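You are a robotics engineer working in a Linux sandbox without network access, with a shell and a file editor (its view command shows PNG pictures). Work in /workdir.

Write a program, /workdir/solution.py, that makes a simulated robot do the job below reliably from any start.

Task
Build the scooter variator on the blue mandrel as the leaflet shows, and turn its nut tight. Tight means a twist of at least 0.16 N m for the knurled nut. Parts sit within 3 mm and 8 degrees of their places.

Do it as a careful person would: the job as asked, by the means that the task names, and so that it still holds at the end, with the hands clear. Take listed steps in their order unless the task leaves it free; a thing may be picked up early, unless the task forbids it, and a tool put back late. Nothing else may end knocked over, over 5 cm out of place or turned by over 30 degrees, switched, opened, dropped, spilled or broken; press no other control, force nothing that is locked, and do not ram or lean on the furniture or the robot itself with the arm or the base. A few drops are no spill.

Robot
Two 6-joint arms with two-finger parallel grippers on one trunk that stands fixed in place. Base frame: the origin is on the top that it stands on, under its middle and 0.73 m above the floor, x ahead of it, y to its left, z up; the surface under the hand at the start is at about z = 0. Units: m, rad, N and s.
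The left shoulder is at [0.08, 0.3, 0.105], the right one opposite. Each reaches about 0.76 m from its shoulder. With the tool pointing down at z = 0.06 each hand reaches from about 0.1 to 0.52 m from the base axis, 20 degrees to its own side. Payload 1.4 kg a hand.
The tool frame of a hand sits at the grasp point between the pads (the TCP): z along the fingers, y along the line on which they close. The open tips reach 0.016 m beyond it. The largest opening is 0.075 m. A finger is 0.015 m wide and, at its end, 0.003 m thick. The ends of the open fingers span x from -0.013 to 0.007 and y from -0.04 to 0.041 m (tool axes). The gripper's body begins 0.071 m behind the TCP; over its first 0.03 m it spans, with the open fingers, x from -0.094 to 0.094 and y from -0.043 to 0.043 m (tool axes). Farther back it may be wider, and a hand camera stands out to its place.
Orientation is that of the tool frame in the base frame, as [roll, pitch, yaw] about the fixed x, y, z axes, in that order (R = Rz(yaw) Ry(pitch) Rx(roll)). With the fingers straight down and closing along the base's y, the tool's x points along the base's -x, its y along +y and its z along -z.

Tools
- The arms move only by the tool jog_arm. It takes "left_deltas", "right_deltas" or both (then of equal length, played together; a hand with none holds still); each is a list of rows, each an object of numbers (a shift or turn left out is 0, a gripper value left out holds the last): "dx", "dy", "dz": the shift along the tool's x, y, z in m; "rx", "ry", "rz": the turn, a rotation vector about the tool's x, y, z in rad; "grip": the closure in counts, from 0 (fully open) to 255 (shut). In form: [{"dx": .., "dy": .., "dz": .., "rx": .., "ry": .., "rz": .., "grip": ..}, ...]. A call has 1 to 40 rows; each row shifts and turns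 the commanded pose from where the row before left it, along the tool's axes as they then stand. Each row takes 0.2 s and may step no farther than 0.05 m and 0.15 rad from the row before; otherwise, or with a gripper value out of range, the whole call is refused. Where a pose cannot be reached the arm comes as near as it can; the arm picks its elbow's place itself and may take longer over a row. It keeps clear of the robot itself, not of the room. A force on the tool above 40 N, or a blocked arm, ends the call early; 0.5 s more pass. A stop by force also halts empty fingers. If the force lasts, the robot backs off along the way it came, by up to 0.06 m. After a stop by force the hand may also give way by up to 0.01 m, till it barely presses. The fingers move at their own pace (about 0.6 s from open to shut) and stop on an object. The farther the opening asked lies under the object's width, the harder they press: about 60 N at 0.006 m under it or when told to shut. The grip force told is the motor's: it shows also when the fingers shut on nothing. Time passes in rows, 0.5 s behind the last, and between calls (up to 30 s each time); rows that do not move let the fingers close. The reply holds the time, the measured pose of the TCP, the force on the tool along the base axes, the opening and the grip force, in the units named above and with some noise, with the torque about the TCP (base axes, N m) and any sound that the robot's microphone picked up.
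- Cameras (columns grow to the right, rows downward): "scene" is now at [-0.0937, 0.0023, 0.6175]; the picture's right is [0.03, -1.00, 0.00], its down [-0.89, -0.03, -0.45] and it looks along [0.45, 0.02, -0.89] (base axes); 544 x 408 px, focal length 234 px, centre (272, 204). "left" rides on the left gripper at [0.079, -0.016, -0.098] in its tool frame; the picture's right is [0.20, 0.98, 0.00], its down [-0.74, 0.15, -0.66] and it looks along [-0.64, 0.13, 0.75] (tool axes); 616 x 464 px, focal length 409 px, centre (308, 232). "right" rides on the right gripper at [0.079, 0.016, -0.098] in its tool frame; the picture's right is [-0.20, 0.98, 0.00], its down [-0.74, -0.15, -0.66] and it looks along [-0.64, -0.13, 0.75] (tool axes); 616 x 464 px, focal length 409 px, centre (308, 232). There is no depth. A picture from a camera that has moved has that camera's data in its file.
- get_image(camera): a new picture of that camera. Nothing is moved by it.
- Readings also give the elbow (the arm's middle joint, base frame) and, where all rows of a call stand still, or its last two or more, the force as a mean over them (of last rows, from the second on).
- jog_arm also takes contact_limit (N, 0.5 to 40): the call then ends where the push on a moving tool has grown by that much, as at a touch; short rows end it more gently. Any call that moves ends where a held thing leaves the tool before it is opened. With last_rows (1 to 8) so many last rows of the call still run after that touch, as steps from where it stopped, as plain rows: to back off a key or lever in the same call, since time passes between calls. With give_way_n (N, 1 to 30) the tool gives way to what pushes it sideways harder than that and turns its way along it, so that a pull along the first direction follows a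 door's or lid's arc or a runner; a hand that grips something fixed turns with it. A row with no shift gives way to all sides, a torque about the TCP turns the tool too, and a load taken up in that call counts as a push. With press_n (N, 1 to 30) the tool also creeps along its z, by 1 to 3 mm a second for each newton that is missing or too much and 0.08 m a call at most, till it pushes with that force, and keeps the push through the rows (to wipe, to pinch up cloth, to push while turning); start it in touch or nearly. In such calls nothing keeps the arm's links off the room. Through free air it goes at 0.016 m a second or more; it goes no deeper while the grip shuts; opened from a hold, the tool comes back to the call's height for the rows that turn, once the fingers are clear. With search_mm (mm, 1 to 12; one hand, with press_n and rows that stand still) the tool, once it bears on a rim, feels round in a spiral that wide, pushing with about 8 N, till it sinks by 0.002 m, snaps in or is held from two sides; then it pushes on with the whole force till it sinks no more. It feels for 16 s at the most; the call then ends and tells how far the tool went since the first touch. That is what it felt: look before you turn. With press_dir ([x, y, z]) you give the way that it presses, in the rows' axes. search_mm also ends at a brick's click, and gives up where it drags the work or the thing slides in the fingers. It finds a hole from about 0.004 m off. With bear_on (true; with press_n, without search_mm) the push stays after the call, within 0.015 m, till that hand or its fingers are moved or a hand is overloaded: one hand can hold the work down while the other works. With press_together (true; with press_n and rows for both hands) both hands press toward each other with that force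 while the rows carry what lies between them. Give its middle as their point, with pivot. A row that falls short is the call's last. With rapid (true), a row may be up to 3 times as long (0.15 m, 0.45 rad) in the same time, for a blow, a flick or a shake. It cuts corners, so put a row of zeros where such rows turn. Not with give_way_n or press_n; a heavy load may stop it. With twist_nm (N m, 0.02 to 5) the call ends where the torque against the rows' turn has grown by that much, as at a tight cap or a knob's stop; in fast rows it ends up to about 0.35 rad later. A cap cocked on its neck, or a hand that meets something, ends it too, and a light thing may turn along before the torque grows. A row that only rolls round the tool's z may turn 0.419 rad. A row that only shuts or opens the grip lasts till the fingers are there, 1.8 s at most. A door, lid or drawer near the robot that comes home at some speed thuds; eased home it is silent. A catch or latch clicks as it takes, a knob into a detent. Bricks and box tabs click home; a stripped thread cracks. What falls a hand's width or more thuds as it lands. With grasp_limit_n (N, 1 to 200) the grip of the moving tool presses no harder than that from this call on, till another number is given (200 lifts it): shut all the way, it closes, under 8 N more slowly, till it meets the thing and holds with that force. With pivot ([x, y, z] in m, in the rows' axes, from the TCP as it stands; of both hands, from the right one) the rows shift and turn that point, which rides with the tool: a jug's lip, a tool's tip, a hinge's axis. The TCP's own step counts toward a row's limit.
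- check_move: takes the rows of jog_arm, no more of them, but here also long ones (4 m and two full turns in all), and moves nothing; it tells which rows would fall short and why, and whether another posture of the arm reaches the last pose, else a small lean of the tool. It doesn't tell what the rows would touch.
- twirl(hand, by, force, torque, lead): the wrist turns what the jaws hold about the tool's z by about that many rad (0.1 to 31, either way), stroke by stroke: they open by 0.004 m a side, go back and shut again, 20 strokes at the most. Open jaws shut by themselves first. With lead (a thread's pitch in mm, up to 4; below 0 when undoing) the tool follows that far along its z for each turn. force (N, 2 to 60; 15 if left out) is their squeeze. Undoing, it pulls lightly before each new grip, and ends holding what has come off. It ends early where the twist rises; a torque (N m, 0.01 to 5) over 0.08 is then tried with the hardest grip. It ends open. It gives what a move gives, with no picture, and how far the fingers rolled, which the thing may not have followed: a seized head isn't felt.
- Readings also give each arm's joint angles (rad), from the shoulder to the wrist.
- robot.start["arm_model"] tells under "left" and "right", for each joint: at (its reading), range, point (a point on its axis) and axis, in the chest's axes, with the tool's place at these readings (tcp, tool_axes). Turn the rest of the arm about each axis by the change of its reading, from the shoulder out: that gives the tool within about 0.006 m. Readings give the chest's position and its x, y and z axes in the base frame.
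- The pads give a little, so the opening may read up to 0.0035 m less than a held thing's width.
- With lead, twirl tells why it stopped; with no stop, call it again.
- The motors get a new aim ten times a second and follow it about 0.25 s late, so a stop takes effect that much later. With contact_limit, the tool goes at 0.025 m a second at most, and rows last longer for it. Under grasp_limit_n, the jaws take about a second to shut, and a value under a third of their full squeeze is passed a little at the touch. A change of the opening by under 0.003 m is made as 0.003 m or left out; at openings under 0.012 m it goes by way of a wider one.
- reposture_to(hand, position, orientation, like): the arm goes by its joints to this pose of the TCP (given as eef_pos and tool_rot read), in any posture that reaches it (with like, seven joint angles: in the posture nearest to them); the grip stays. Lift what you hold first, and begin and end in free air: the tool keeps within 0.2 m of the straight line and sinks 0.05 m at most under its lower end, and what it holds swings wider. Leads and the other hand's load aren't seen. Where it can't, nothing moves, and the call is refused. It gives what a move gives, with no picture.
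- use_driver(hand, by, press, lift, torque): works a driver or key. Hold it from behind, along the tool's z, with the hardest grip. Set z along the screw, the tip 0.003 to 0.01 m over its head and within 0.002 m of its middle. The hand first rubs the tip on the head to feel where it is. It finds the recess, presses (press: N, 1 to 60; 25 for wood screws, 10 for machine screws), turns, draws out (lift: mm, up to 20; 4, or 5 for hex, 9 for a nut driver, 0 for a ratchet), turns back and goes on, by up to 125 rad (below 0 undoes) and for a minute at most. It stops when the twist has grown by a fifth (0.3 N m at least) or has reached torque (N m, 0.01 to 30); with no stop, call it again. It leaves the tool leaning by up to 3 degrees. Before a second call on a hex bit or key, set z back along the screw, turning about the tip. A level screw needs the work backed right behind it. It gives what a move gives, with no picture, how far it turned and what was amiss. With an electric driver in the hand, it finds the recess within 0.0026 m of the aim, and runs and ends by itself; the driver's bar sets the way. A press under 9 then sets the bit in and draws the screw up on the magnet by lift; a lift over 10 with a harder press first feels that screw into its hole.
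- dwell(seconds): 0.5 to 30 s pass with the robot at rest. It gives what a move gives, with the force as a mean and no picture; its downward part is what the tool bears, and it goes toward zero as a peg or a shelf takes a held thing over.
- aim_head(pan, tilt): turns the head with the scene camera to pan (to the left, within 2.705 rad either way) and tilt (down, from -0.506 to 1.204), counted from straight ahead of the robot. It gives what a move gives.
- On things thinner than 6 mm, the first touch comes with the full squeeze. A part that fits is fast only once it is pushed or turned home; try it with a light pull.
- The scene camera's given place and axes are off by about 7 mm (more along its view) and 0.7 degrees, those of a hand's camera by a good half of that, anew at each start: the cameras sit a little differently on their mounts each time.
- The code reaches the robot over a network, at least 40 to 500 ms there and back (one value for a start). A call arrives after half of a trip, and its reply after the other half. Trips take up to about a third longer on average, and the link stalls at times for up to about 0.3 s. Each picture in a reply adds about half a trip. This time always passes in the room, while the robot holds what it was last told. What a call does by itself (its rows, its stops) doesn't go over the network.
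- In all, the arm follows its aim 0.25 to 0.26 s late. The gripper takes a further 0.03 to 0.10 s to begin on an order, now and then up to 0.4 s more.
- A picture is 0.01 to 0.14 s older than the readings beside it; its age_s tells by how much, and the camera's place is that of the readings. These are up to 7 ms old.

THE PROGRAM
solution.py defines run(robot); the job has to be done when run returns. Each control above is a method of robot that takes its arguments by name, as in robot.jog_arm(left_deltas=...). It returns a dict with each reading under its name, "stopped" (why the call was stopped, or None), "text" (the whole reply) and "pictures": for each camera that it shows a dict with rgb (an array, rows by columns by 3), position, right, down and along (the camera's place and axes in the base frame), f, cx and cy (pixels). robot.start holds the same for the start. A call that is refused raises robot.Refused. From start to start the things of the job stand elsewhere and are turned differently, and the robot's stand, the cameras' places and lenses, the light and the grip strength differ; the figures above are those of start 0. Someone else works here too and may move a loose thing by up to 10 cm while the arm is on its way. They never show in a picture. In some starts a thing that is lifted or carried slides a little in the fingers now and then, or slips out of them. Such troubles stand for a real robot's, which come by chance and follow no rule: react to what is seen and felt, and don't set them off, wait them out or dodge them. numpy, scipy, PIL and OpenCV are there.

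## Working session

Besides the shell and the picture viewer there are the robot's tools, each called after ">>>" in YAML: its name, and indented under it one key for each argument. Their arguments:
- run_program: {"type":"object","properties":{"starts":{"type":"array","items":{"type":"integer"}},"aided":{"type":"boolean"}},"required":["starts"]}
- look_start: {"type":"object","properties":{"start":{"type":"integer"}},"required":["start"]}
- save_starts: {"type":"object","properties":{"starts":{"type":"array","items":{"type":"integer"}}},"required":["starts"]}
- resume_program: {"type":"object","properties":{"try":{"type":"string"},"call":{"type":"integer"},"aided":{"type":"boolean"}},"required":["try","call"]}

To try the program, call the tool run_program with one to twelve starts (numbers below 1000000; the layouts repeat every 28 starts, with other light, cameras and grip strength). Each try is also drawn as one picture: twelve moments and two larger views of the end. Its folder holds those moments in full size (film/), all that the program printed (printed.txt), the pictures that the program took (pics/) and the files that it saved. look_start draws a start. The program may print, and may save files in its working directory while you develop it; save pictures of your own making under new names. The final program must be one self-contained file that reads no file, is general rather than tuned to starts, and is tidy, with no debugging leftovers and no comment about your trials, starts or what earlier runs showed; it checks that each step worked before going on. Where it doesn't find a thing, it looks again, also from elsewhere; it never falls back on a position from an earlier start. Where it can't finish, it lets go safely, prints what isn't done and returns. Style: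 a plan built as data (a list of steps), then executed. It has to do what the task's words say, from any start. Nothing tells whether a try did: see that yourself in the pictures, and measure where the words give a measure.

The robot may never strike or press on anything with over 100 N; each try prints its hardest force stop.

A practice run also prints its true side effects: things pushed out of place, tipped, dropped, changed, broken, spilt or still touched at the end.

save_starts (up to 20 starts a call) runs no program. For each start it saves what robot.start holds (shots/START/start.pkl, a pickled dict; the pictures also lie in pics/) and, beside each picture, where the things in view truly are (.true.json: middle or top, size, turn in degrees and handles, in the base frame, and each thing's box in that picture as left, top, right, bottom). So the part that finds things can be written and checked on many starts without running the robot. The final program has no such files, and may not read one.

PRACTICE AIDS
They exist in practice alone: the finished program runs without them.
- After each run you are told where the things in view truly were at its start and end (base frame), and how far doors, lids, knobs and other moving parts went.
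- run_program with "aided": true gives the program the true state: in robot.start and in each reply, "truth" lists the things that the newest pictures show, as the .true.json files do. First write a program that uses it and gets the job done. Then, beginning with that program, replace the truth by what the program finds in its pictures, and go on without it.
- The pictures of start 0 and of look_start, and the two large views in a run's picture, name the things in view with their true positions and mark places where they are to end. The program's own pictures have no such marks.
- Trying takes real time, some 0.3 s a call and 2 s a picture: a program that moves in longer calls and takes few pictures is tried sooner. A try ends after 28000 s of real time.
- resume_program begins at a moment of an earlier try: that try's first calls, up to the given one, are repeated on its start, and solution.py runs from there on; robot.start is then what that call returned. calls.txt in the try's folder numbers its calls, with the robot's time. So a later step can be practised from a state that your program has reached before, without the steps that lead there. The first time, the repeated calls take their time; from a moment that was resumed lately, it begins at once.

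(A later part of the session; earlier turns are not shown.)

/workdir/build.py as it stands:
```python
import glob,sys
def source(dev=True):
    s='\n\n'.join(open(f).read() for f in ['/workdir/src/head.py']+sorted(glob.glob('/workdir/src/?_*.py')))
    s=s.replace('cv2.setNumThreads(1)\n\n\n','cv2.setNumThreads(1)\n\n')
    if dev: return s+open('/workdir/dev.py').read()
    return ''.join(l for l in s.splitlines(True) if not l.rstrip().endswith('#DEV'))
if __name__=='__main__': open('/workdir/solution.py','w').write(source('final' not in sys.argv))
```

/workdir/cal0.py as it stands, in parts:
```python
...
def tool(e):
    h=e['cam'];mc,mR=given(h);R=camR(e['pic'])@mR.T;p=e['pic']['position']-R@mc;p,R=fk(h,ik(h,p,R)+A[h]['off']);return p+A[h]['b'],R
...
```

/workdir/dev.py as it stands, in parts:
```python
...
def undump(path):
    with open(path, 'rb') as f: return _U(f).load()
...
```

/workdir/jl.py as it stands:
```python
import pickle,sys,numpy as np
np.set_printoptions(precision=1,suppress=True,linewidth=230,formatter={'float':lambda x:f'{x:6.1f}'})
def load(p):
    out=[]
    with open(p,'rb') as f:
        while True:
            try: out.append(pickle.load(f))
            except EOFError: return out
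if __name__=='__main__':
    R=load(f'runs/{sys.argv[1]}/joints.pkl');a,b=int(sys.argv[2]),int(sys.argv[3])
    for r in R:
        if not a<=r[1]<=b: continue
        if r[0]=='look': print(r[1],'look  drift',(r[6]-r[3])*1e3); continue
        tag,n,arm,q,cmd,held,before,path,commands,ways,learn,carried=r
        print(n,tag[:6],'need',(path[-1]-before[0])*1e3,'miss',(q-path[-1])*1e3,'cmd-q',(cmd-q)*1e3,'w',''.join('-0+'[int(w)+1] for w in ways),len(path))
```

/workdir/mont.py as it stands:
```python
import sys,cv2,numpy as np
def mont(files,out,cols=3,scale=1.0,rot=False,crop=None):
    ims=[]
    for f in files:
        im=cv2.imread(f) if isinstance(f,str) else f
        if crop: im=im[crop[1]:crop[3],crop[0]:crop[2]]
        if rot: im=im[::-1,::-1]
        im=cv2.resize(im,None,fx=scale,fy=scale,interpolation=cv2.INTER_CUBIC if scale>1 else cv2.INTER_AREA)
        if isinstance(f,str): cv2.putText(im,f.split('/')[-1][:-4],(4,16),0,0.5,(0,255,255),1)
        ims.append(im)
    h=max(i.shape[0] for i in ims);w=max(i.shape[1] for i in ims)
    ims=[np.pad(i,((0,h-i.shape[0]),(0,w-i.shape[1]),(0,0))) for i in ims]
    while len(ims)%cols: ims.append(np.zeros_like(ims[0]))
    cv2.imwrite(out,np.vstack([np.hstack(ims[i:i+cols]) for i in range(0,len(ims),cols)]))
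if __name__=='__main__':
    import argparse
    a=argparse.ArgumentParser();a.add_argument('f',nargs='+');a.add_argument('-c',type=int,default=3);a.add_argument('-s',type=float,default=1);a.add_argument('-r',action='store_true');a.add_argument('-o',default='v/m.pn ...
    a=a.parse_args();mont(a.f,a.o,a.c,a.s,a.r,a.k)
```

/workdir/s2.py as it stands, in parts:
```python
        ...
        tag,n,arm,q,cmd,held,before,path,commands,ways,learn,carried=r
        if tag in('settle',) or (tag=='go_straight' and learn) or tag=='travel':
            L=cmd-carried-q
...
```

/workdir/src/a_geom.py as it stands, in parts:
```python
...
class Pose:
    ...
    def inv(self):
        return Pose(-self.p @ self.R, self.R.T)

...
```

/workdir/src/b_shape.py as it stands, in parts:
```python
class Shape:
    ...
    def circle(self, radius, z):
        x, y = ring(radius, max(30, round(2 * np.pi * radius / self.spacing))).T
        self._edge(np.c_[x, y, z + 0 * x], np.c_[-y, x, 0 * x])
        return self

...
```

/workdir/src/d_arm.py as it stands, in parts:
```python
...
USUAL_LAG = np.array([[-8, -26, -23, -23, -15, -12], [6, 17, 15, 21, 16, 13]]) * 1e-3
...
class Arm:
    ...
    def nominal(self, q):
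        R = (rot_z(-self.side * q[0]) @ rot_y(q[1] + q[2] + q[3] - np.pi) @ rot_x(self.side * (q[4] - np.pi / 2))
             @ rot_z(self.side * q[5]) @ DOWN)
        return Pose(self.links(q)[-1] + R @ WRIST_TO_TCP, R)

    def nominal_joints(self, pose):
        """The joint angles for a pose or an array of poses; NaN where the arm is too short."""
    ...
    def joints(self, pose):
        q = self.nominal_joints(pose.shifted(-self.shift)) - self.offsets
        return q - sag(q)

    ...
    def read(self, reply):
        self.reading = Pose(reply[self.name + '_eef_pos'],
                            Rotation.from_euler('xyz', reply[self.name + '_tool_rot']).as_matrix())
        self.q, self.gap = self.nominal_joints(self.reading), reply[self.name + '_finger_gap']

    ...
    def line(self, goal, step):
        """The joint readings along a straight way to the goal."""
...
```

```bash
cd /workdir && python jl.py 014_start27 835 875 | sed 's/\.[0-9] / /g' | cut -c1-190; awk -F'[][ ]' '$2>=820' runs/014_start27/notes.txt | grep -v truth | head -40 | cut -c1-150; sed -n 850,862p runs/014_start27/texts.txt;  sed -n 281,283p runs/014_start5/texts.txt; sed -n 431,433p runs/014_start2/calls.txt | cut -c1-300
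```

```text
836 go_str need [   0    7   66  -85    2   17.3] miss [   0   -6   -1    1   -0   -4.0] cmd-q [   9   21   20  -23   18   24.9] w 0++-++ 3
837 settle need [   0    6    1   -1    0    0.0] miss [   0   -5   -1    5    3    3.9] cmd-q [   9   21   20  -27   15   21.0] w 0++-00 3
838 settle need [   0    5    1   -5    0    0.0] miss [   1   -7    3    1    0    6.4] cmd-q [   7   23   15  -24   14   14.6] w 0++-00 3
840 go_str need [   0  -20 -107  127    0   -0.0] miss [  -3    9    1   -2   -0   -3.0] cmd-q [  10  -35  -14   18   15   17.8] w 0--+00 6
843 travel need [-767 -157  -41 -122 -161 -151.7] miss [  -5    5  -15    9    3   -2.1] cmd-q [  -6   10    1  -33  -11  -11.8] w -+---- 12
844 settle need [   5  -11   99  -87   -3    2.3] miss [  -1    7  -16   12   -2   -0.1] cmd-q [  12  -36   34  -35   20   21.1] w +-+-++ 3
845 settle need [   0   -7   16  -12    0    0.0] miss [   2    7   -3   -3    1    1.1] cmd-q [   9  -39   25  -24   19   20.0] w 0-+-00 3
846 settle need [  -1   -7    3    3    1   -0.9] miss [   1    8   -9    3   -3    2.6] cmd-q [   9  -43   33  -30   22   18.4] w +-+-++ 3
847 settle need [  -1   -8    9   -3    3   -2.6] miss [   3    5   -2    0   -1    3.9] cmd-q [   7  -43   29  -29   22   16.0] w +-+-++ 3
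848 settle need [  -3   -5    2   -0    1   -3.9] miss [  -1    6   -6    3   -2    1.1] cmd-q [  10  -46   34  -32   23   17.2] w +-+-++ 3
850 settle need [   8   -9   13   -9    6    7.1] miss [  -1    4   -6    6   -2   -0.9] cmd-q [  11  -47   37  -36   24   18.8] w +-+-++ 3
852 go_str need [  -0   -4   43  -42   -0   -4.9] miss [   2   -1   -0   -0    5   -4.8] cmd-q [   9  -43   33  -32   18  -10.4] w 0-+-0- 3
854 go_str need [   1    0  -82   79    2   -1.8] miss [  -1   48  -76   65   -0    0.9] cmd-q [  11  -39   71  -54   24  -15.6] w ++-++- 3
856 go_str need [   0    9  -74   64    0    0.0] miss [  -0   47  -83   68    2   -2.1] cmd-q [  11  -38   78  -56   22  -13.5] w 0+-+00 2
859 travel need [  96 -310  449 -558  313  695.4] miss [ -12   41  -69   68  -15   15.2] cmd-q [  22  -32  102 -101   39    3.0] w +++-++ 9
860 settle need [  12  -42   86  -85   15  -15.2] miss [ -12   39  -70   67  -15   16.3] cmd-q [  23  -82  103  -99   38    1.9] w +-+-++ 3
864 travel need [ 198  519 -345 -244  -65 -134.0] miss [  -1   26  -73   67   -9   19.6] cmd-q [  16  -20   68 -104    6  -37.2] w ++---- 11
865 settle need [   1  -26   73  -67    9  -19.6] miss [   2   26  -54   59   -7   20.7] cmd-q [  12  -20   87  -96   35   -7.2] w +++-++ 3
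866 settle need [  -2  -26   54  -59    7  -20.7] miss [  -3   28  -63   62   -5   13.1] cmd-q [  17  -27   96 -103   36   -4.4] w +++-++ 3
867 settle need [   0  -28   63  -62    0  -13.1] miss [   0   25  -51   48    1    9.7] cmd-q [  17  -26   84  -89   34   -5.9] w 0++-0+ 3
868 settle need [   0  -25   51  -48    0    0.0] miss [   0   27  -55   51   -1    1.1] cmd-q [  16  -28   88  -92   35   -7.0] w 0++-00 3
869 settle need [   0  -27   55  -51    0    0.0] miss [   0   26  -54   50    1    1.9] cmd-q [  16  -27   87  -91   34   -8.9] w 0++-00 3
870 settle need [   0  -26   54  -50    0  -12.7] miss [   0   27  -53   51    3    9.8] cmd-q [  15  -28   86  -92   31   -9.8] w 0++-0+ 3
872 settle need [   4  -23   44  -47   -6    0.1] miss [  -3   21  -40   43   -6    4.0] cmd-q [  18  -22   73  -84   39   -7.9] w +++-++ 3
873 settle need [   0  -21   40  -43    0    0.0] miss [   1   24  -52   46    3   -0.6] cmd-q [  17  -25   85  -87   36   -7.3] w 0++-00 3
874 settle need [   0  -24   52  -46    0    0.0] miss [   0   24  -64   48    1    0.7] cmd-q [  17  -25   97  -89   35   -8.0] w 0++-00 3
875 settle need [   0  -24   64  -48    0    0.0] miss [  -0   22  -55   46   -0    0.4] cmd-q [  17  -23   88  -87   36   -8.5] w 0++-00 3
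[820 1300] plan roller 0 0.76 0.005 [ 1.4  0.6  1.4  1.1  1.5 -0.3] [ 0.6  0.3  1.6  0.8  1.3 -0.4]
[828 1315] part roller 0.46 256 [-2.7 -4.2  2.7  0.2  0.8  2. ]
[835 1325] part roller 0.37 254 [ 0.   1.4  1.7 -0.1 -0.3  1.2]
[836 1327] at grip [-0.2  0.6 -2.6  6.1  0.4  4.1]
[838 1330] at grip [ 0.7 -0.7 -1.9  2.   3.8 -4. ]
[839 1331] gap 13.9 15.0
[841 1333] hold roller 0.47 53 [-4.2  0.4  5.7  0.2  0.   0. ]
[849 1346] hold roller 0.45 57 [ 0.7  0.1 -1.   0.9 -0.   0.2]
[849 1346] stack  0.38 1590 [-0.4  0.4 -0.6  0.1  0.3 -0.4]
[849 1346] aim [-1.  -2.7  0.3] 0.3
[851 1348] hold roller 0.47 58 [ 0.1 -0.1 -0.2  0.5  0.   0.2]
[851 1348] stack  0.42 1573 [-0.1  0.4 -0.3  0.3  1.  -0.6]
[851 1348] aim [0.3 0.3 0.7] 0.4
[852 1350] sink 8 [ 0.4  0.   0.7  3.7 -6.5 -4.8] [10.2, -5.2, 3.7]
[855 1354] stack  0.42 1844 [ 0.2  1.2 -0.8  0.1  1.1 -0.7]
[855 1354] seated roller 0.46 171 [-0.7 -0.2  0.7 -0.3  0.8 -0.3]
[856 1356] ===== 11 put on the ramp plate
[856 1356] plan ramp plate 29 0.55 0.0 [1.  0.8 1.2 0.5 1.6 0.1] [0.8 0.2 1.7 0.6 1.7 0.3]
[861 1362] stack  0.42 1295 [ 0.4  1.2  0.8 -0.2  0.2  1.1]
[871 1377] part ramp plate 0.68 362 [-2.  -2.8  0.6 -0.4  0.5  0. ]
[878 1387] part ramp plate 0.69 360 [ 0.3  0.1 -0.3 -0.1 -0.  -0.1]
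[885 1398] part ramp plate 0.67 362 [-0.1 -0.1  0.1  0.1  0.1  0. ]
[886 1400] at grip [ -2.4  -1.7  -8.9  -5.8 -13.6  -6.5]
[888 1403] at grip [  3.7   0.5  -4.6  -9.3 -17.2   4.5]
[888 1403] TROUBLE something is in the way at the ramp plate
[906 1440] review ramp plate 0.8 [ 0.5  3.9 -1.2]
[906 1440] review nut 0.68 [-0.8  0.1 -1.4]
[906 1440] review slide 0.43 [-1.2  0.6  0.5]
[906 1440] plan ramp plate 68 0.63 0.0 [1.  0.9 1.1 0.6 1.9 0.5] [0.8 0.3 1.6 0.7 2.  0.6]
[911 1450] stack  0.42 1062 [ 0.6  1.2  0.2 -0.5 -0.2 -0.1]
[921 1465] part ramp plate 0.68 372 [-0.3 -3.2  1.1 -0.4  0.5 -0.1]
[922 1467] at grip [  1.    2.2 -11.   -2.4  -7.1  -2.7]
[924 1471] at grip [  1.2   3.4  -9.8   0.2 -10.4   3.4]
[924 1471] TROUBLE something is in the way at the ramp plate
[942 1508] review ramp plate 0.81 [ 0.6  3.3 -0.9]
[942 1508] review nut 0.68 [ 0.1  0.1 -0. ]
[942 1508] review slide 0.42 [ 0.3  0.4 -0. ]
[942 1508] plan ramp plate 29 0.86 0.0 [1.  0.8 1.2 0.5 1.6 0.1] [0.8 0.2 1.7 0.5 1.7 0.3]
[947 1517] stack  0.44 960 [-0.3  0.6  0.3 -0.4  0.  -0. ]
[957 1532] part ramp plate 0.68 363 [-1.1 -4.3  0.8 -0.5  0.5 -0.4]
850 1348.0 jog_arm  
851 1348.0 get_image taken 
852 1350.5 jog_arm  
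853 1352.0 jog_arm  
854 1353.7 jog_arm  
855 1353.7 get_image taken 
856 1355.9 jog_arm  
857 1357.2 jog_arm  
858 1357.2 check_move every row is in reach 
859 1360.6 jog_arm  
860 1362.2 jog_arm  
861 1362.2 get_image taken 
862 1363.8 jog_arm  
281 429.9 check_move every row is in reach 
282 433.4 jog_arm  
283 433.4 get_image taken 
431 682.4 s get_image
432 683.6 s check_move
433 690.2 s jog_arm
```

```bash
cd /workdir && cat > s3.py <<'E'
exec(open('off.py').read())
from jl import load
np.set_printoptions(formatter={'float':lambda x:f'{x:5.0f}'})
def test(k,resets,probes):
    arm=undump(f'cache/{k}.pkl')[0][0]
    R={r[1]:r for r in load(f'runs/014_start{k}/joints.pkl') if r[2]=='left'}
    for n in probes:
        tag,_,_,q,cmd,held,before,path,commands,ways,learn,carried=R[n]
        odd=cmd-carried-q-USUAL_LAG[(ways>0).astype(int),range(6)]
        d=arm.nominal(cmd-odd)-arm.nominal(cmd)
        print(k,n,tag[:6],'odd',odd*1e3,'ways',ways,'true-mine cart',d*1e3)
        for m in resets:
            r=R[m];D=arm.nominal(r[3])@arm.nominal(r[4]).inv()
            print('      reset after',m,(cmd-arm.nominal_joints(D@arm.nominal(cmd)))*1e3,(D@arm.nominal(cmd)-arm.nominal(cmd))*1e3)
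test(2,[430,428],[434,435,441])
test(27,[838],[836,844,848,850])
test(27,[852],[859,860,865,866,909])
E
python s3.py
```

```text
2 434 settle odd [    6   -40     7    10     4     4] ways [    1     1     1    -1     1     1] true-mine cart [    4     4    -7   -14    15     3]
      reset after 430 [    9   -24   -16    32    11   -16] [    3     3    -8   -19    10    22]
      reset after 428 [   13     9    16    -5     8   -15] [    3     5     7    -1   -14    25]
2 435 settle odd [    7   -44     7     3     6     6] ways [    1     1     1    -1     1     1] true-mine cart [    3     3    -7   -21    22     3]
      reset after 430 [    9   -24   -17    32    11   -16] [    3     3    -8   -19    10    22]
      reset after 428 [   13     9    16    -5     8   -15] [    3     5     7    -1   -14    25]
2 441 settle odd [    3   -46    16     2     6    -9] ways [    1     1     1    -1     1     1] true-mine cart [    5     4    -6   -22    25    11]
      reset after 430 [    9   -24   -16    32    11   -16] [    3     3    -8   -19    10    22]
      reset after 428 [   13     9    16    -6     9   -14] [    3     5     7    -1   -14    25]
27 836 go_str odd [   18     5     5    -1     3    12] ways [    0     1     1    -1     1     1] true-mine cart [    7    -1     3   -10     2     6]
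      reset after 838 [    8    24    16   -24    15    15] [    1    -1    12   -17    13    -6]
27 844 settle odd [    6    -9    20   -12     5     8] ways [    1    -1     1    -1     1     1] true-mine cart [    3     0     2    -2     2    -3]
      reset after 838 [   13   -14    48   -36    27    12] [    3    -1     7   -17    13    -6]
27 848 settle odd [    4   -20    21    -9     7     4] ways [    1    -1     1    -1     1     1] true-mine cart [    3    -1    -2    -0     9    -2]
      reset after 838 [   13   -14    48   -36    27    12] [    3    -1     7   -17    13    -6]
27 850 settle odd [    5   -21    23   -13     9     6] ways [    1    -1     1    -1     1     1] true-mine cart [    3    -1    -2     1    11    -3]
      reset after 838 [   13   -13    47   -35    27    12] [    3    -1     7   -17    13    -6]
27 859 travel odd [   17   -50    88   -78    23   -10] ways [    1     1     1    -1     1     1] true-mine cart [    5    -0     2     9    45    12]
      reset after 852 [   13   -46    39   -39    20   -15] [    2    -0    -9    12    48    13]
27 860 settle odd [   17   -57    88   -77    23   -11] ways [    1    -1     1    -1     1     1] true-mine cart [    5    -1    -1    13    49    12]
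      reset after 852 [   14   -47    40   -39    20   -15] [    3    -0    -9    12    48    13]
27 865 settle odd [    6   -37    73   -74    20   -20] ways [    1     1     1    -1     1     1] true-mine cart [   -1     0    -3    14    44    11]
      reset after 852 [    9   -38    38   -39    24   -23] [   -1     1   -12    12    48    13]
27 866 settle odd [   12   -44    81   -80    20   -17] ways [    1     1     1    -1     1     1] true-mine cart [    2     2    -4    19    46    13]
      reset after 852 [    9   -39    38   -39    24   -23] [   -0     1   -12    12    48    13]
27 909 travel odd [   15   -50    82   -95    26   -17] ways [    1     1     1    -1     1     1] true-mine cart [    0     3    -3    22    60    17]
      reset after 852 [   15   -48    46   -45    25   -14] [    3    -0   -10    12    48    13]
```

```bash
cd /workdir && cat > s4.py <<'E'
from jl import *
import glob,cv2
U=np.array([[-8, -26, -23, -23, -15, -12], [6, 17, 15, 21, 16, 13]]) * 1e-3
ims=[]
for f in sorted(glob.glob(f'runs/{sys.argv[1]}*/joints.pkl')):
    im=np.full((150,1900,3),255,np.uint8);cv2.line(im,(0,75),(1900,75),(0,0,0));cv2.line(im,(0,149),(1900,149),(128,128,128));cv2.putText(im,f[5:16],(2,12),0,.5,0)
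    R=load(f);sc=1900/max(1000,R[-1][1])
    for x in range(0,R[-1][1],100): cv2.putText(im,str(x),(int(x*sc),146),0,.35,0)
    for r in R:
        tag,n,arm,q,cmd,held,before,path,commands,ways,learn,carried=r
        if arm=='left' and(tag in('settle',) or (tag=='go_straight' and learn) or tag=='travel'):
            L=cmd-carried-q
            odd=np.where(ways>0,L-U[1],np.where(ways<0,L-U[0],np.nan))
            for j,c in zip(range(6),[(128,128,128),(255,0,0),(0,160,0),(0,0,255),(200,0,200),(0,200,200)]):
                if np.isfinite(odd[j]): cv2.circle(im,(int(n*sc),int(75-np.clip(odd[j]*800,-73,73))),2,c,-1)
    ims.append(im)
cv2.imwrite('v/m.png',np.vstack(ims))
E
python s4.py 014
```

```text
(no output)
```

View /workdir/v/m.png

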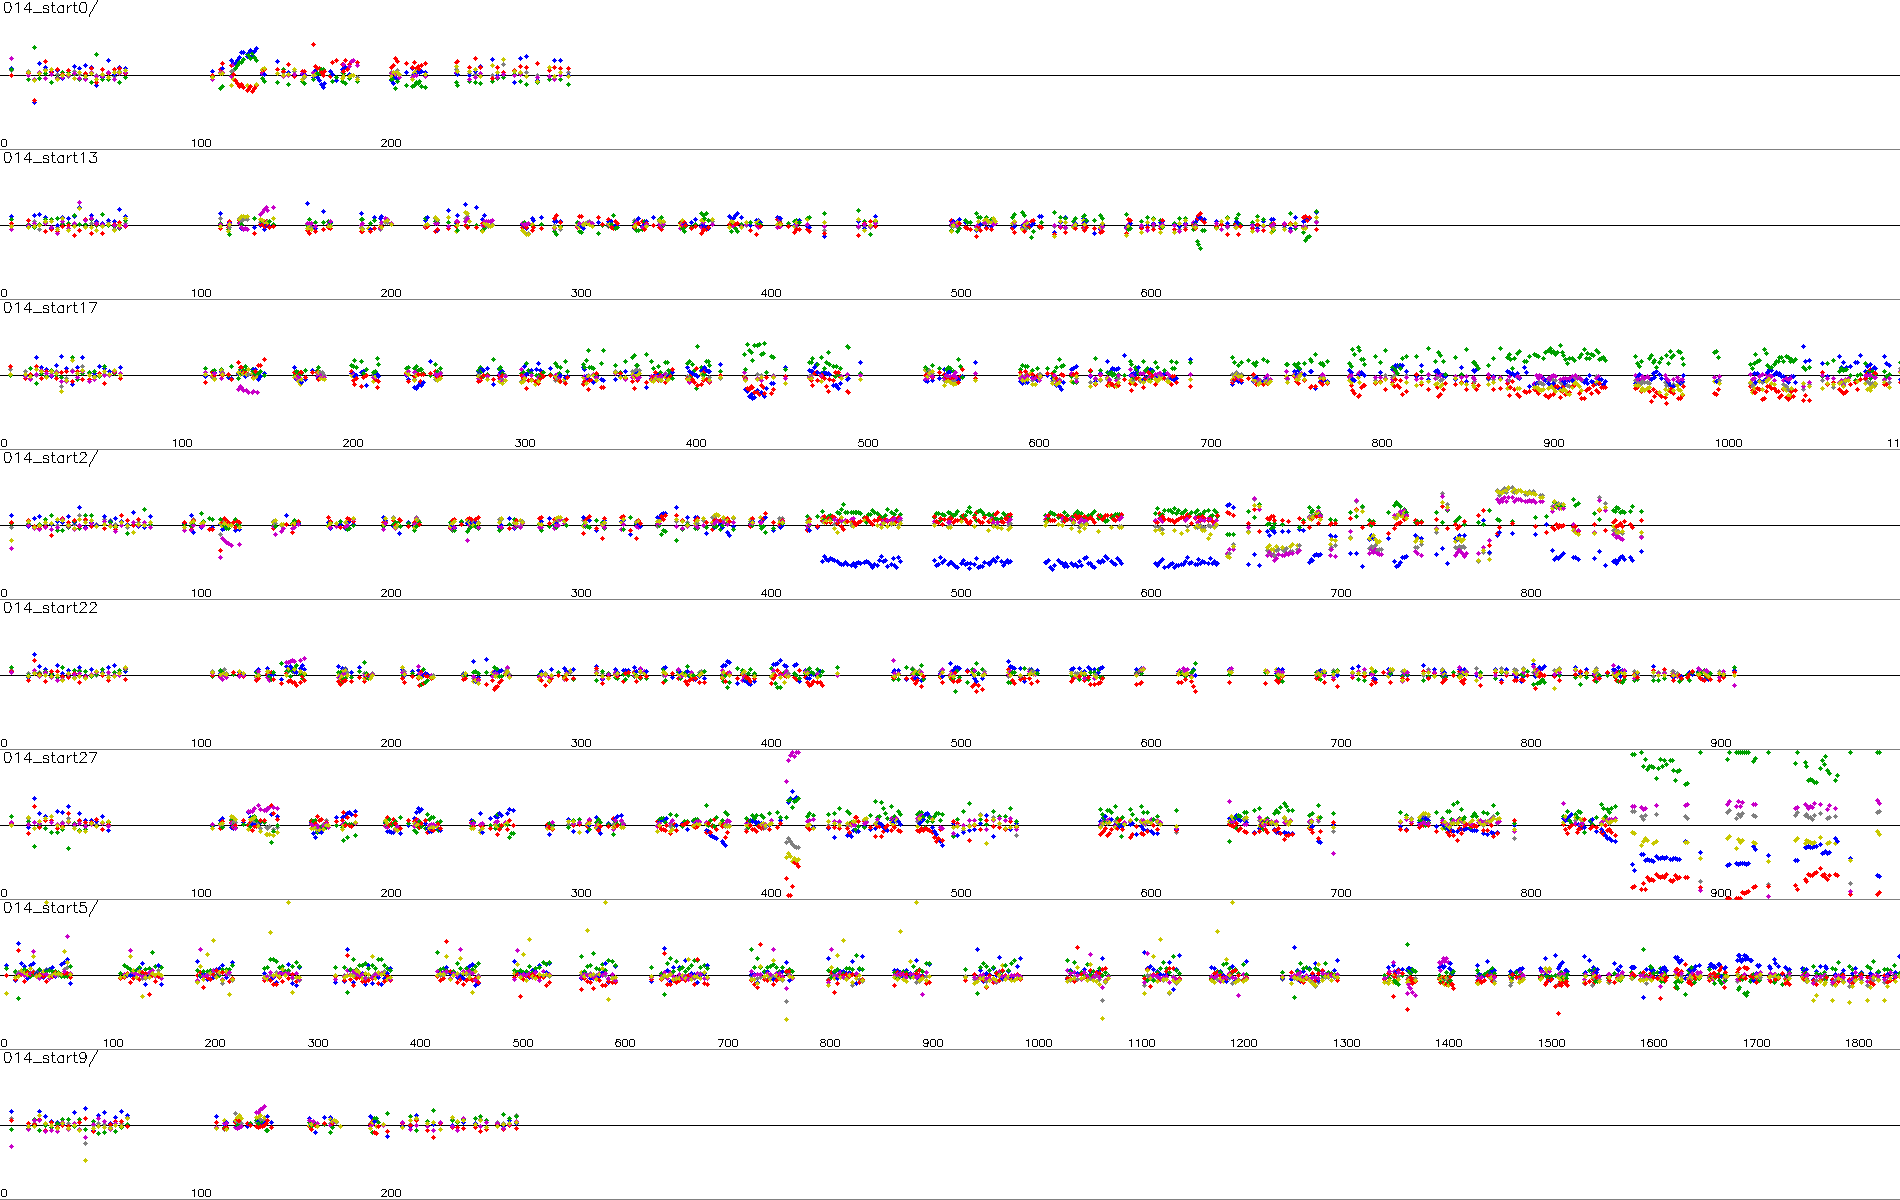

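```bash
cd /workdir && cat runs/014_start*/texts.txt | cut -d' ' -f3- | sed 's/[0-9.]\+/N/g' | sort | uniq -c | sort -rn | cut -c1-260 | head -20; grep -n 'out of reach' runs/014_start13/texts.txt | cut -c1-400; sed -n 850,855p runs/014_start27/calls.txt; python jl.py 014_start27 408 424 | sed 's/\.[0-9] / /g' | cut -c1-190; awk -F'[][ ]' '$2>=400 && $2<430' runs/014_start27/notes.txt | grep -v truth | cut -c1-150
```

```text
   4201 jog_arm  
   1488 get_image taken 
   1178 check_move every row is in reach 
    136 dwell  
      3 reposture_to  
      3 check_move left hand would fall short: row N (row N: the arm can't take that pose from th 
      1 jog_arm stopped in row N (left hand): the held thing left the tool; the commanded pose is now the measured one 
      1 check_move left hand would fall short: row N (row N: the arm would meet the robot's body; 
850 1348.0 s jog_arm
851 1348.1 s get_image
852 1350.5 s jog_arm
853 1352.0 s jog_arm
854 1353.7 s jog_arm
855 1353.8 s get_image
408 go_str need [   1   12   88  -90   12   41.7] miss [   0   -7    5   -3    0   -2.4] cmd-q [   5   25   20  -23   18   16.2] w +++-++ 4
409 settle need [   0    7   -5    3    0    0.0] miss [   0    3   -4   -1    2   -1.0] cmd-q [   4   14   30  -26   15   17.2] w 0++-00 3
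411 go_str need [   0   -7 -126  133    0    0.0] miss [  -2    3   -3   -2    0   -0.3] cmd-q [   6  -21  -13   22   14   17.5] w 0--+00 6
414 travel need [-504 -505  720 -891 -604 -1310.5] miss [  20   -1    3   62  -52   39.7] cmd-q [ -29  -18   23  -92   38  -52.1] w --+--- 13
415 settle need [ -21   17   53 -136   51  -39.9] miss [  16  -28  -17   84  -77   36.7] cmd-q [ -10   44   44 -114   95  -22.9] w +++-++ 3
416 settle need [ -16   28   17  -84   77  -36.7] miss [  15  -28  -14   79  -79   35.8] cmd-q [ -15   49   46 -114  102  -26.8] w +++-++ 3
417 settle need [ -15   28   14  -79   79  -35.8] miss [  14  -32   -4   62  -80   36.5] cmd-q [ -18   57   36 -102  107  -32.2] w +++-++ 3
418 settle need [ -14   32    4  -62   80  -36.5] miss [  12  -17  -11   29  -69   28.0] cmd-q [ -21   47   43  -73  101  -28.5] w +++-++ 3
419 settle need [ -12   17   11  -29   69  -28.0] miss [   9  -16  -12   30  -77   25.9] cmd-q [ -21   50   44  -74  110  -30.9] w +++-++ 3
420 settle need [  -9   16   12  -30   77  -25.9] miss [  10  -15  -15   34  -76   25.5] cmd-q [ -22   49   47  -77  109  -30.4] w +++-++ 3
423 go_str need [  -9    2  -31   27   77  -25.7] miss [   8    8    3   12  -76   24.2] cmd-q [ -31   25   -8   -8  109  -51.0] w -+-++- 3
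[400 624] part roller 0.4 263 [ 2.  -3.  -0.5 -0.2  0.1  2.6]
[404 629] part roller 0.38 258 [-0.9  1.1  0.4  0.4 -0.1  3.1]
[407 632] part roller 0.39 258 [ 1.3  0.1 -1.3  0.4 -0.1  2.4]
[408 634] at grip [ 0.  -0.1 -1.8  4.7  2.6  2.5]
[409 636] at grip [-0.7  0.8  0.5 -0.2  3.6  3.8]
[410 637] gap 14.0 15.0
[412 639] hold roller 0.41 118 [ 3.  -0.1 -4.2  0.7  0.  -0.6]
[421 654] hold roller 0.48 111 [-0.6  0.2  0.3 -0.1 -0.   0.1]
[421 654] stack  0.15 773 [ 2.   9.9  0.6 -0.4  0.1 -2.3]
[421 654] TROUBLE the mandrel is not seen
[427 665] hold roller 0.49 116 [ 0.6 -0.  -0.7 -0.1  0.  -0.7]
[429 668] put down [ 1.5  3.6 -1.4 10.3  1.  -0.2]
```

```bash
cd /workdir && cat > s5.py <<'E'
exec(open('off.py').read())
v,_,pose,before=undump('runs/014_start27/ov/0421_stack.pkl')
print(v.q,v.tool.p*1e3,v.tool.R.round(2).tolist())
cv2.imwrite('v/a.png',v.rgb[::-1,::-1,::-1])
E
python s5.py; ls runs/014_start27/ runs/014_start27/film | head -60 | tr '\n' ' '; grep -n 'plan roller' runs/014_start27/notes.txt; python mont.py v/a.png runs/014_start27/ov/0421_stack.jpg -c 2
```

```text
[ 0.6  0.2  1.8  0.4  1.  -0.4] [370.2 -37.2 116.4] [[-0.2, 0.96, 0.18], [0.58, 0.26, -0.77], [-0.79, -0.06, -0.61]]
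runs/014_start27/: cache.pkl calls.txt film film.png job10_call795.pkl job11_call856.pkl job1_call110.pkl job2_call161.pkl job3_call200.pkl job4_call245.pkl job5_call343.pkl job6_call390.pkl job7_call480.pkl job8_call617.pkl job9_call686.pkl joints.pkl notes.txt ov pics printed.txt solution.py survey.pkl texts.txt  runs/014_start27/film: 00_0s.png 01_43s.png 02_86s.png 03_178s.png 04_257s.png 05_402s.png 06_556s.png 07_805s.png 08_947s.png 09_1173s.png 10_1369s.png 11_1608s.png 196:[343 538] plan roller 0 0.67 0.005 [ 1.3  0.6  1.5  0.9  1.5 -0.1] [ 0.7  0.5  1.4  0.9  1.3 -0.5]
218:[390 608] plan roller 0 0.71 0.003 [1.1 0.7 1.2 1.1 1.7 0.8] [ 0.7  0.6  1.1  1.1  1.4 -0.4]
242:[443 688] plan roller 0 0.7 0.005 [0.5 0.3 1.9 1.  1.5 0. ] [ 0.7  0.5  1.4  0.8  1.3 -0.4]
263:[480 746] plan roller 0 0.95 0.005 [ 1.3  0.7  1.3  0.5  1.1 -0.5] [ 0.7  0.5  1.3  0.9  1.3 -0.4]
279:[576 891] plan roller 1 0.9 0.003 [ 1.3  0.7  1.3  0.5  1.1 -0.5] [ 0.6  0.3  1.6  0.8  1.2 -0.5]
314:[644 1011] plan roller 1 0.77 0.003 [ 1.4  0.5  1.5  1.1  1.5 -0.3] [ 0.6  0.3  1.6  0.8  1.2 -0.5]
367:[744 1173] plan roller 0 0.71 0.005 [ 1.4  0.4  1.8  1.1  1.6 -0.3] [ 0.7  0.5  1.4  0.8  1.3 -0.4]
406:[820 1300] plan roller 0 0.76 0.005 [ 1.4  0.6  1.4  1.1  1.5 -0.3] [ 0.6  0.3  1.6  0.8  1.3 -0.4]
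```

View /workdir/v/m.png

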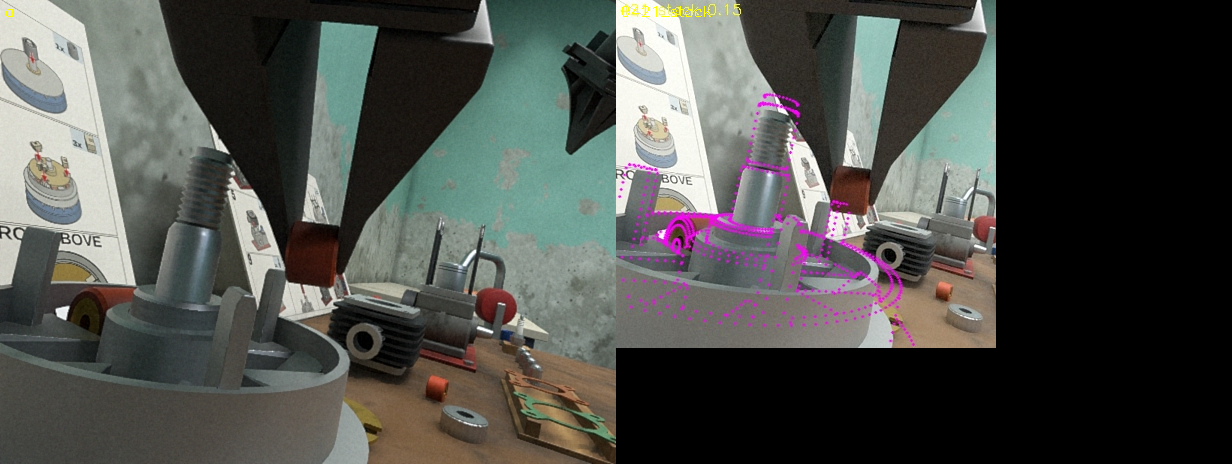

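```bash
cd /workdir && cat > solution.py <<'E'
def run(robot):
    print(robot.start['text'][:400]); print('...'); print(robot.start['text'][-300:]); print([k for k in robot.start])
E
```

```text
(no output)
```

>>> resume_program:
  try: "014_start2"
  call: 433

```text
start 2: the program ran to its end; ended at 690 s after 0 calls; force stops 0; side effects: var slide1 is still touched; picture: runs/015_start2/film.png
truly, at the start (base frame, m): blue mandrel middle [0.325, 0.345, 0.065], turned -90.0 degrees; finned fixed pulley middle [0.422, 0.502, 0.036], turned -90.0 degrees; sliding pulley middle [0.129, 0.553, 0.024], turned 116.0 degrees; orange roller middle [0.315, 0.246, 0.01], turned 178.0 degrees; orange roller middle [0.176, 0.202, 0.01], turned 170.0 degrees; orange roller middle [0.41, 0.407, 0.01], turned 93.0 degrees; orange roller middle [0.149, 0.246, 0.01], turned 169.0 degrees; orange roller middle [0.444, 0.339, 0.01], turned 51.0 degrees; orange roller middle [0.532, 0.04, 0.01], turned -15.0 degrees; gold ramp plate middle [0.456, 0.237, 0.009], turned 82.0 degrees; white slide middle [0.172, 0.168, 0.009], turned -68.0 degrees; white slide middle [0.378, 0.143, 0.009], turned -144.0 degrees; dark spacer middle [0.351, 0.206, 0.005], turned -153.0 degrees; knurled nut middle [0.369, 0.076, 0.007], turned 66.0 degrees; silver cylinder head middle [0.425, -0.465, 0.017], turned -90.0 degrees; dome nut middle [0.225, -0.262, 0.013], turned -90.0 degrees
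truly, at the end (base frame, m): blue mandrel middle [0.325, 0.345, 0.065], turned -90.0 degrees; finned fixed pulley middle [0.325, 0.345, 0.044], turned -1.0 degrees; sliding pulley middle [0.325, 0.345, 0.078], turned 38.0 degrees; orange roller middle [0.322, 0.372, 0.077], turned -83.0 degrees; orange roller middle [0.329, 0.318, 0.077], turned -82.0 degrees; gold ramp plate middle [0.325, 0.345, 0.096], turned 38.0 degrees; white slide middle [0.172, 0.168, 0.009], turned -68.0 degrees; white slide middle [0.378, 0.143, 0.009], turned -144.0 degrees; dark spacer middle [0.351, 0.206, 0.005], turned -153.0 degrees; knurled nut middle [0.369, 0.076, 0.007], turned 66.0 degrees; shim rest middle [0.219, 0.41, 0.008], turned -84.0 degrees; pulley rest middle [0.422, 0.502, 0.022], turned -90.0 degrees; roller rack middle [0.25, 0.16, 0.005], turned -90.0 degrees; variator leaflet middle [0.628, 0.279, 0.133], turned -91.0 degrees; dome nut middle [0.225, -0.262, 0.013], turned -90.0 degrees; green base gasket middle [0.23, -0.023, 0.018], turned -90.0 degrees
truly, parts that move: door lever turns from 0 (shut) to 40 (open) degrees: -0 at the start, -0 to -0 on the way, -0 at the end
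clock: 690.2
left_eef_pos: [0.3511, 0.3207, 0.1512]
left_tool_rot: [3.055, -0.674, -0.862]
left_contact_force: [-5.7, -2.4, -3.5]
left_mean force: [-5.65, -2.6, -3.05]
left_ft_torque: [0.03, 0.05, -0.06]
left_finger_gap: 0.0179
left_grasp_force: 52.6
left_joint angles: [-0.564, -0.068, 0.0, 2.042, 1.162, 0.894, 1.688]
left_elbow: [0.0621, 0.3011, 0.368]
right_eef_pos: [0.2398, -0.5129, 0.3084]
rig
...
t_joint angles: [-0.878, -0.264, 0.0, 1.408, 1.258, 1.56, 0.012]
right_elbow: [0.0289, -0.2622, 0.3599]
left joints allow a turn about the tool's z of: [4.014, -0.175]
chest position: [0.0002, -0.0, 0.1052]
chest axes: [[1.0, 0.0, 0.0], [0.0, 1.0, 0.0], [0.0, 0.0, 1.0]]
head pan, tilt: [0.742, 0.82]
['stopped', 'text', 'clock', 'left_eef_pos', 'left_tool_rot', 'left_contact_force', 'left_mean force', 'left_ft_torque', 'left_finger_gap', 'left_grasp_force', 'left_joint angles', 'left_elbow', 'right_eef_pos', 'right_tool_rot', 'right_contact_force', 'right_mean force', 'right_ft_torque', 'right_finger_gap', 'right_grasp_force', 'right_joint angles', 'right_elbow', "left joints allow a turn about the tool's z of", 'chest position', 'chest axes', 'head pan, tilt', 'pictures', 'arm_model']
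```

```bash
cd /workdir && grep -B1 -H reposture runs/014_start*/texts.txt; for k in 0 9; do echo "--- $k"; awk '/===== 1 /{p=1} p' runs/014_start$k/notes.txt | grep -v 'truth' | grep -v '  yaw' | cut -c1-140 | grep -B14 -A4 -m2 TROUBLE | head -60; done
```

```text
runs/014_start13/texts.txt-288 459.6 jog_arm  
runs/014_start13/texts.txt:289 460.6 reposture_to  
--
runs/014_start27/texts.txt-720 1134.2 jog_arm  
runs/014_start27/texts.txt:721 1135.1 reposture_to  
--
runs/014_start27/texts.txt-996 1601.4 jog_arm  
runs/014_start27/texts.txt:997 1602.3 reposture_to  
--- 0
[110 175] ===== 1 put on the fixed pulley
[113 208] part fixed pulley 0.7 310 [ 0.  -3.3 -1.1 -0.4  0.4 -9.8]
[113 208] plan fixed pulley 4 0.93 0.0 [0.  0.2 2.1 0.6 1.1 1.8] [ 1.5  0.2  2.1  0.8  2.1 -1.4]
[118 219] stack  0.7 495 [ 0.2 -1.6 -0.4  0.   0.6  0. ]
[129 243] part fixed pulley 0.85 108 [-0.7  0.9  0.2  0.2 -0.5  0. ]
[136 254] part fixed pulley 0.85 108 [ 0.3  0.4 -0.2  0.  -0.1  0. ]
[137 256] at grip [  6.6  -2.8  12.3 -16.2 -43.7 -10.7]
[139 260] at grip [  5.3  -1.4  10.3  -8.1 -11.4   9.4]
[139 260] TROUBLE something is in the way at the fixed pulley
[156 288] part fixed pulley 0.69 307 [ 0.8  1.3  0.4 -0.2  0.7  0.5]
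[156 288] plan fixed pulley 4 1.23 0.0 [0.  0.2 2.1 0.6 1.1 1.8] [ 1.5  0.2  2.1  0.8  2.1 -1.4]
[161 299] stack  0.7 492 [-0.1 -1.2 -0.5  0.   0.6  0. ]
[172 322] part fixed pulley 0.82 101 [-0.7 -1.3  0.8  0.2 -0.6  0. ]
--
[225 414] aim [ 0.  -0.8  0.9] 0.2
[226 416] sink 69 [ 0.2 -0.9  1.  -1.6  1.2 -0.2] [5.8, -6.5, 3.5]
[227 418] sink 59 [-0.  -0.6 -0.4  1.5  1.6  0.7] [7.1, -7.5, 4.6]
[228 420] sink 49 [ 0.2  0.   0.8  3.8 -0.8 -2.9] [6.3, -6.9, 5.3]
[229 422] sink 39 [0.8 0.6 0.1 0.6 1.4 4.7] [5.6, -8.3, 4.2]
[230 424] sink 29 [-1.3 -0.8 -1.5  0.4  1.5 -3.3] [1.6, -0.5, 3.6]
[231 425] sink 19 [ 1.2  1.3  0.7  1.3 -3.4  2.5] [0.1, 0.2, 4.6]
[232 427] sink 9 [-1.3 -1.1  1.1 -3.8 -3.2 -4.5] [-0.1, -0.5, 4.8]
[233 429] sink 0 [ 0.4  1.   2.1 -3.4  0.7  3.8] [-1.4, -0.9, 4.1]
[236 432] stack  0.62 378 [ 1.   0.4  0.4 -0.2  0.5 -0. ]
[236 432] seated shim 0.64 183 [-0.1 -0.8 -1.1 -0.   0.3  0. ]
[237 435] ===== 3 put on the boss
[237 435] plan boss 0 0.01 0.0 [ 0.  -0.1  2.3  0.5  1.6  0. ] [0.9 0.1 1.9 0.8 1.6 0.1]
[242 443] part boss 0.15 353 [ 2.8  1.5 -0.9 -0.4 -0.2  0. ]
[242 443] TROUBLE the boss is not in its place
[254 464] review sliding pulley 0.61 [-0.4 -0.6  0.5]
[254 464] stock boss [338.8 293.3   8.6] 0.48 True
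[254 464] TROUBLE there is no way to take the boss to its place
[266 485] review boss 0.45 [0.  0.5 1.8]
--- 9
[184 337] sink 39 [-0.2 -0.2  2.5  5.4  0.6 -3.9] [5.8, -3.8, 3.2]
[185 339] sink 29 [ 0.1  1.2 -0.2 -0.2  1.7  5.4] [-0.1, -1.7, 4.4]
[186 341] sink 19 [-0.9 -0.6 -1.   0.1  3.9 -3.2] [1.3, -0.9, 2.7]
[187 343] sink 9 [ 0.2 -0.   1.4  0.2 -4.6 -1.2] [0.4, 0.0, 4.1]
[188 344] sink 3 [ 0.7  0.8  1.7 -3.  -1.5  4.2] [-0.4, -0.9, 3.3]
[191 347] stack  0.59 316 [ 0.   0.7  0.1 -0.3  0.5 -0. ]
[191 347] seated shim 0.72 260 [ 0.8  0.2 -0.8  0.2 -0.1 -0. ]
[192 350] ===== 3 put on the boss
[192 350] plan boss 0 0.01 0.0 [0.8 0.6 1.4 0.8 1.6 0. ] [ 0.5  0.1  1.9  0.8  1.5 -0. ]
[200 363] part boss 0.58 348 [-0.7 -1.7 -0.6 -0.8 -0.4 -0. ]
[201 365] at grip [-0.6 -2.  -0.6  0.3  4.  -2.1]
[202 367] at grip [ 0.3 -0.7 -0.5  1.7  2.8 -0.4]
[203 368] gap 23.1 24.0
[205 371] hold boss 0.46 260 [-0.3  0.3  0.4  0.1 -0.6 -0. ]
[207 374] TROUBLE the left arm stopped: stopped in row 4 (left hand): the held thing left the tool; the commanded pose is now the measured o
[220 397] review roller 0.49 [-1.4  0.9  0.4]
[220 397] review slide 0.32 [-0.2 -0.5 -0.5]
[220 397] stock boss [350.6  -3.5  10.3] 0.46 True
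[220 397] TROUBLE there is no way to take the boss to its place
[233 418] review boss 0.4 [-0.2 -1.2  0.1]
[233 418] TROUBLE there is no way to take the boss to its place
[245 438] stack  0.69 601 [-0.7 -0.9  0.  -0.2  0.5  0. ]
[245 438] stack  0.72 619 [-1.3  0.4 -0.1 -0.3  0.8 -0. ]
```

```bash
cd /workdir && python jl.py 014_start0 119 141 | sed 's/\.[0-9] / /g' | cut -c1-190; ls runs/014_start0/film runs/014_start0/pics | tr '\n' ' ' | cut -c1-900; grep -n 'boss' runs/014_start0/notes.txt | head -5
```

```text
122 travel need [-1543  121  337 -586 -1075 3098.5] miss [  -3  -15   -1   -6    2   13.5] cmd-q [  -3   35  -24  -11  -17    0.5] w -+---+ 44
123 settle need [   3   15    1    6   -2  -13.5] miss [  -4  -12   -5    4  -11    6.7] cmd-q [  12  -11   16  -22   29    7.2] w +-+-++ 3
124 settle need [   0   12    5   -4    0    0.0] miss [   1   -8  -10   10    3   -0.2] cmd-q [  10  -11   23  -30   25    7.5] w 0-+-00 3
125 settle need [   0    8   10  -10    0    0.0] miss [   0   -8  -10    9    1    0.7] cmd-q [  10   -7   26  -33   24    6.8] w 0-+-00 3
126 settle need [   0    8   10   -9    0    0.0] miss [   2   -9  -10    9    4    3.2] cmd-q [   7   -3   30  -37   20    3.6] w 0-+-00 3
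127 settle need [   0    9   10   -9    0    0.0] miss [  -0  -11   -5    3    0    0.9] cmd-q [   7    2   30  -34   19    2.7] w 0-+-00 3
128 settle need [   0   11    5   -3    0    0.0] miss [  -0  -10   -7    5   -0   -0.0] cmd-q [   7    2   34  -38   19    2.7] w 0-+-00 3
130 settle need [   0    0   16  -13    0  -13.6] miss [   0   -5  -10    7    0   11.9] cmd-q [   7   -2   40  -42   19   -0.6] w 0-+-0+ 3
131 settle need [   0    5   10   -7    0    0.0] miss [   0   -9   -6    2    0   -0.5] cmd-q [   7    1   39  -40   19   -0.1] w 0-+-00 3
132 settle need [   0    9    6   -2    0    0.0] miss [   0  -12   -3   -1    0    0.1] cmd-q [   7    4   36  -37   19   -0.1] w 0-+-00 3
133 settle need [   0   12    3    1    0    0.0] miss [  -0   -6   -8    4   -0    0.5] cmd-q [   7   -1   41  -43   19   -0.6] w 0-+-00 3
134 settle need [   0    6    8   -4    0    0.0] miss [   0  -11   -4   -0    0    1.1] cmd-q [   7    3   37  -40   19   -1.7] w 0-+-00 3
135 settle need [   0   11    4    0    0  -13.0] miss [  -0  -14    0   -4   -0    5.1] cmd-q [   7    6   32  -35   19    1.4] w 0-+-0+ 3
137 go_str need [  69   12    0  -37   11   77.7] miss [  -2   22   16    1   15    8.5] cmd-q [  11   13   17  -40    6   -4.0] w +++-++ 3
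138 settle need [   2  -22  -16   -1  -15   -8.5] miss [  -2   17   22  -18    4  -15.9] cmd-q [  11   17   10  -20   18   20.4] w +++-++ 3
139 settle need [   0  -17  -22   18    0   15.9] miss [   0   15   23  -19    2  -13.8] cmd-q [  11   17    7  -16   15   20.7] w 0++-0+ 3
runs/014_start0/film: 00_0s.png 01_20s.png 02_45s.png 03_70s.png 04_101s.png 05_130s.png 06_156s.png 07_217s.png 08_271s.png 09_345s.png 10_429s.png 11_533s.png  runs/014_start0/pics: 000_left.json 000_left.png 000_right.json 000_right.png 000_scene.json 000_scene.png 003_left.json 003_left.png 011_right.json 011_right.png 016_scene.json 016_scene.png 020_left.json 020_left.png 023_left.json 023_left.png 027_left.json 027_left.png 031_left.json 031_left.png 034_left.json 034_left.png 038_left.json 038_left.png 041_left.json 041_left.png 045_left.json 045_left.png 049_left.json 049_left.png 052_left.json 052_left.png 057_left.json 057_left.png 060_left.json 060_left.png 064_left.json 064_left.png 067_left.json 067_left.png 071_left.json 071_left.png 074_left.json 074_left.png 078_left.json 078_left.png 084_right.json 084_right.png 088_right.json 088_right.png 092_right.json 092_right.png 
11:[110 175] stock boss [346.5 293.6  -1.2] 0.61 True
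26:[110 175] review boss 0.62 [ 0.5 -0.2  0.3]
106:[237 435] ===== 3 put on the boss
107:[237 435] plan boss 0 0.01 0.0 [ 0.  -0.1  2.3  0.5  1.6  0. ] [0.9 0.1 1.9 0.8 1.6 0.1]
108:[242 443] part boss 0.15 353 [ 2.8  1.5 -0.9 -0.4 -0.2  0. ]
```

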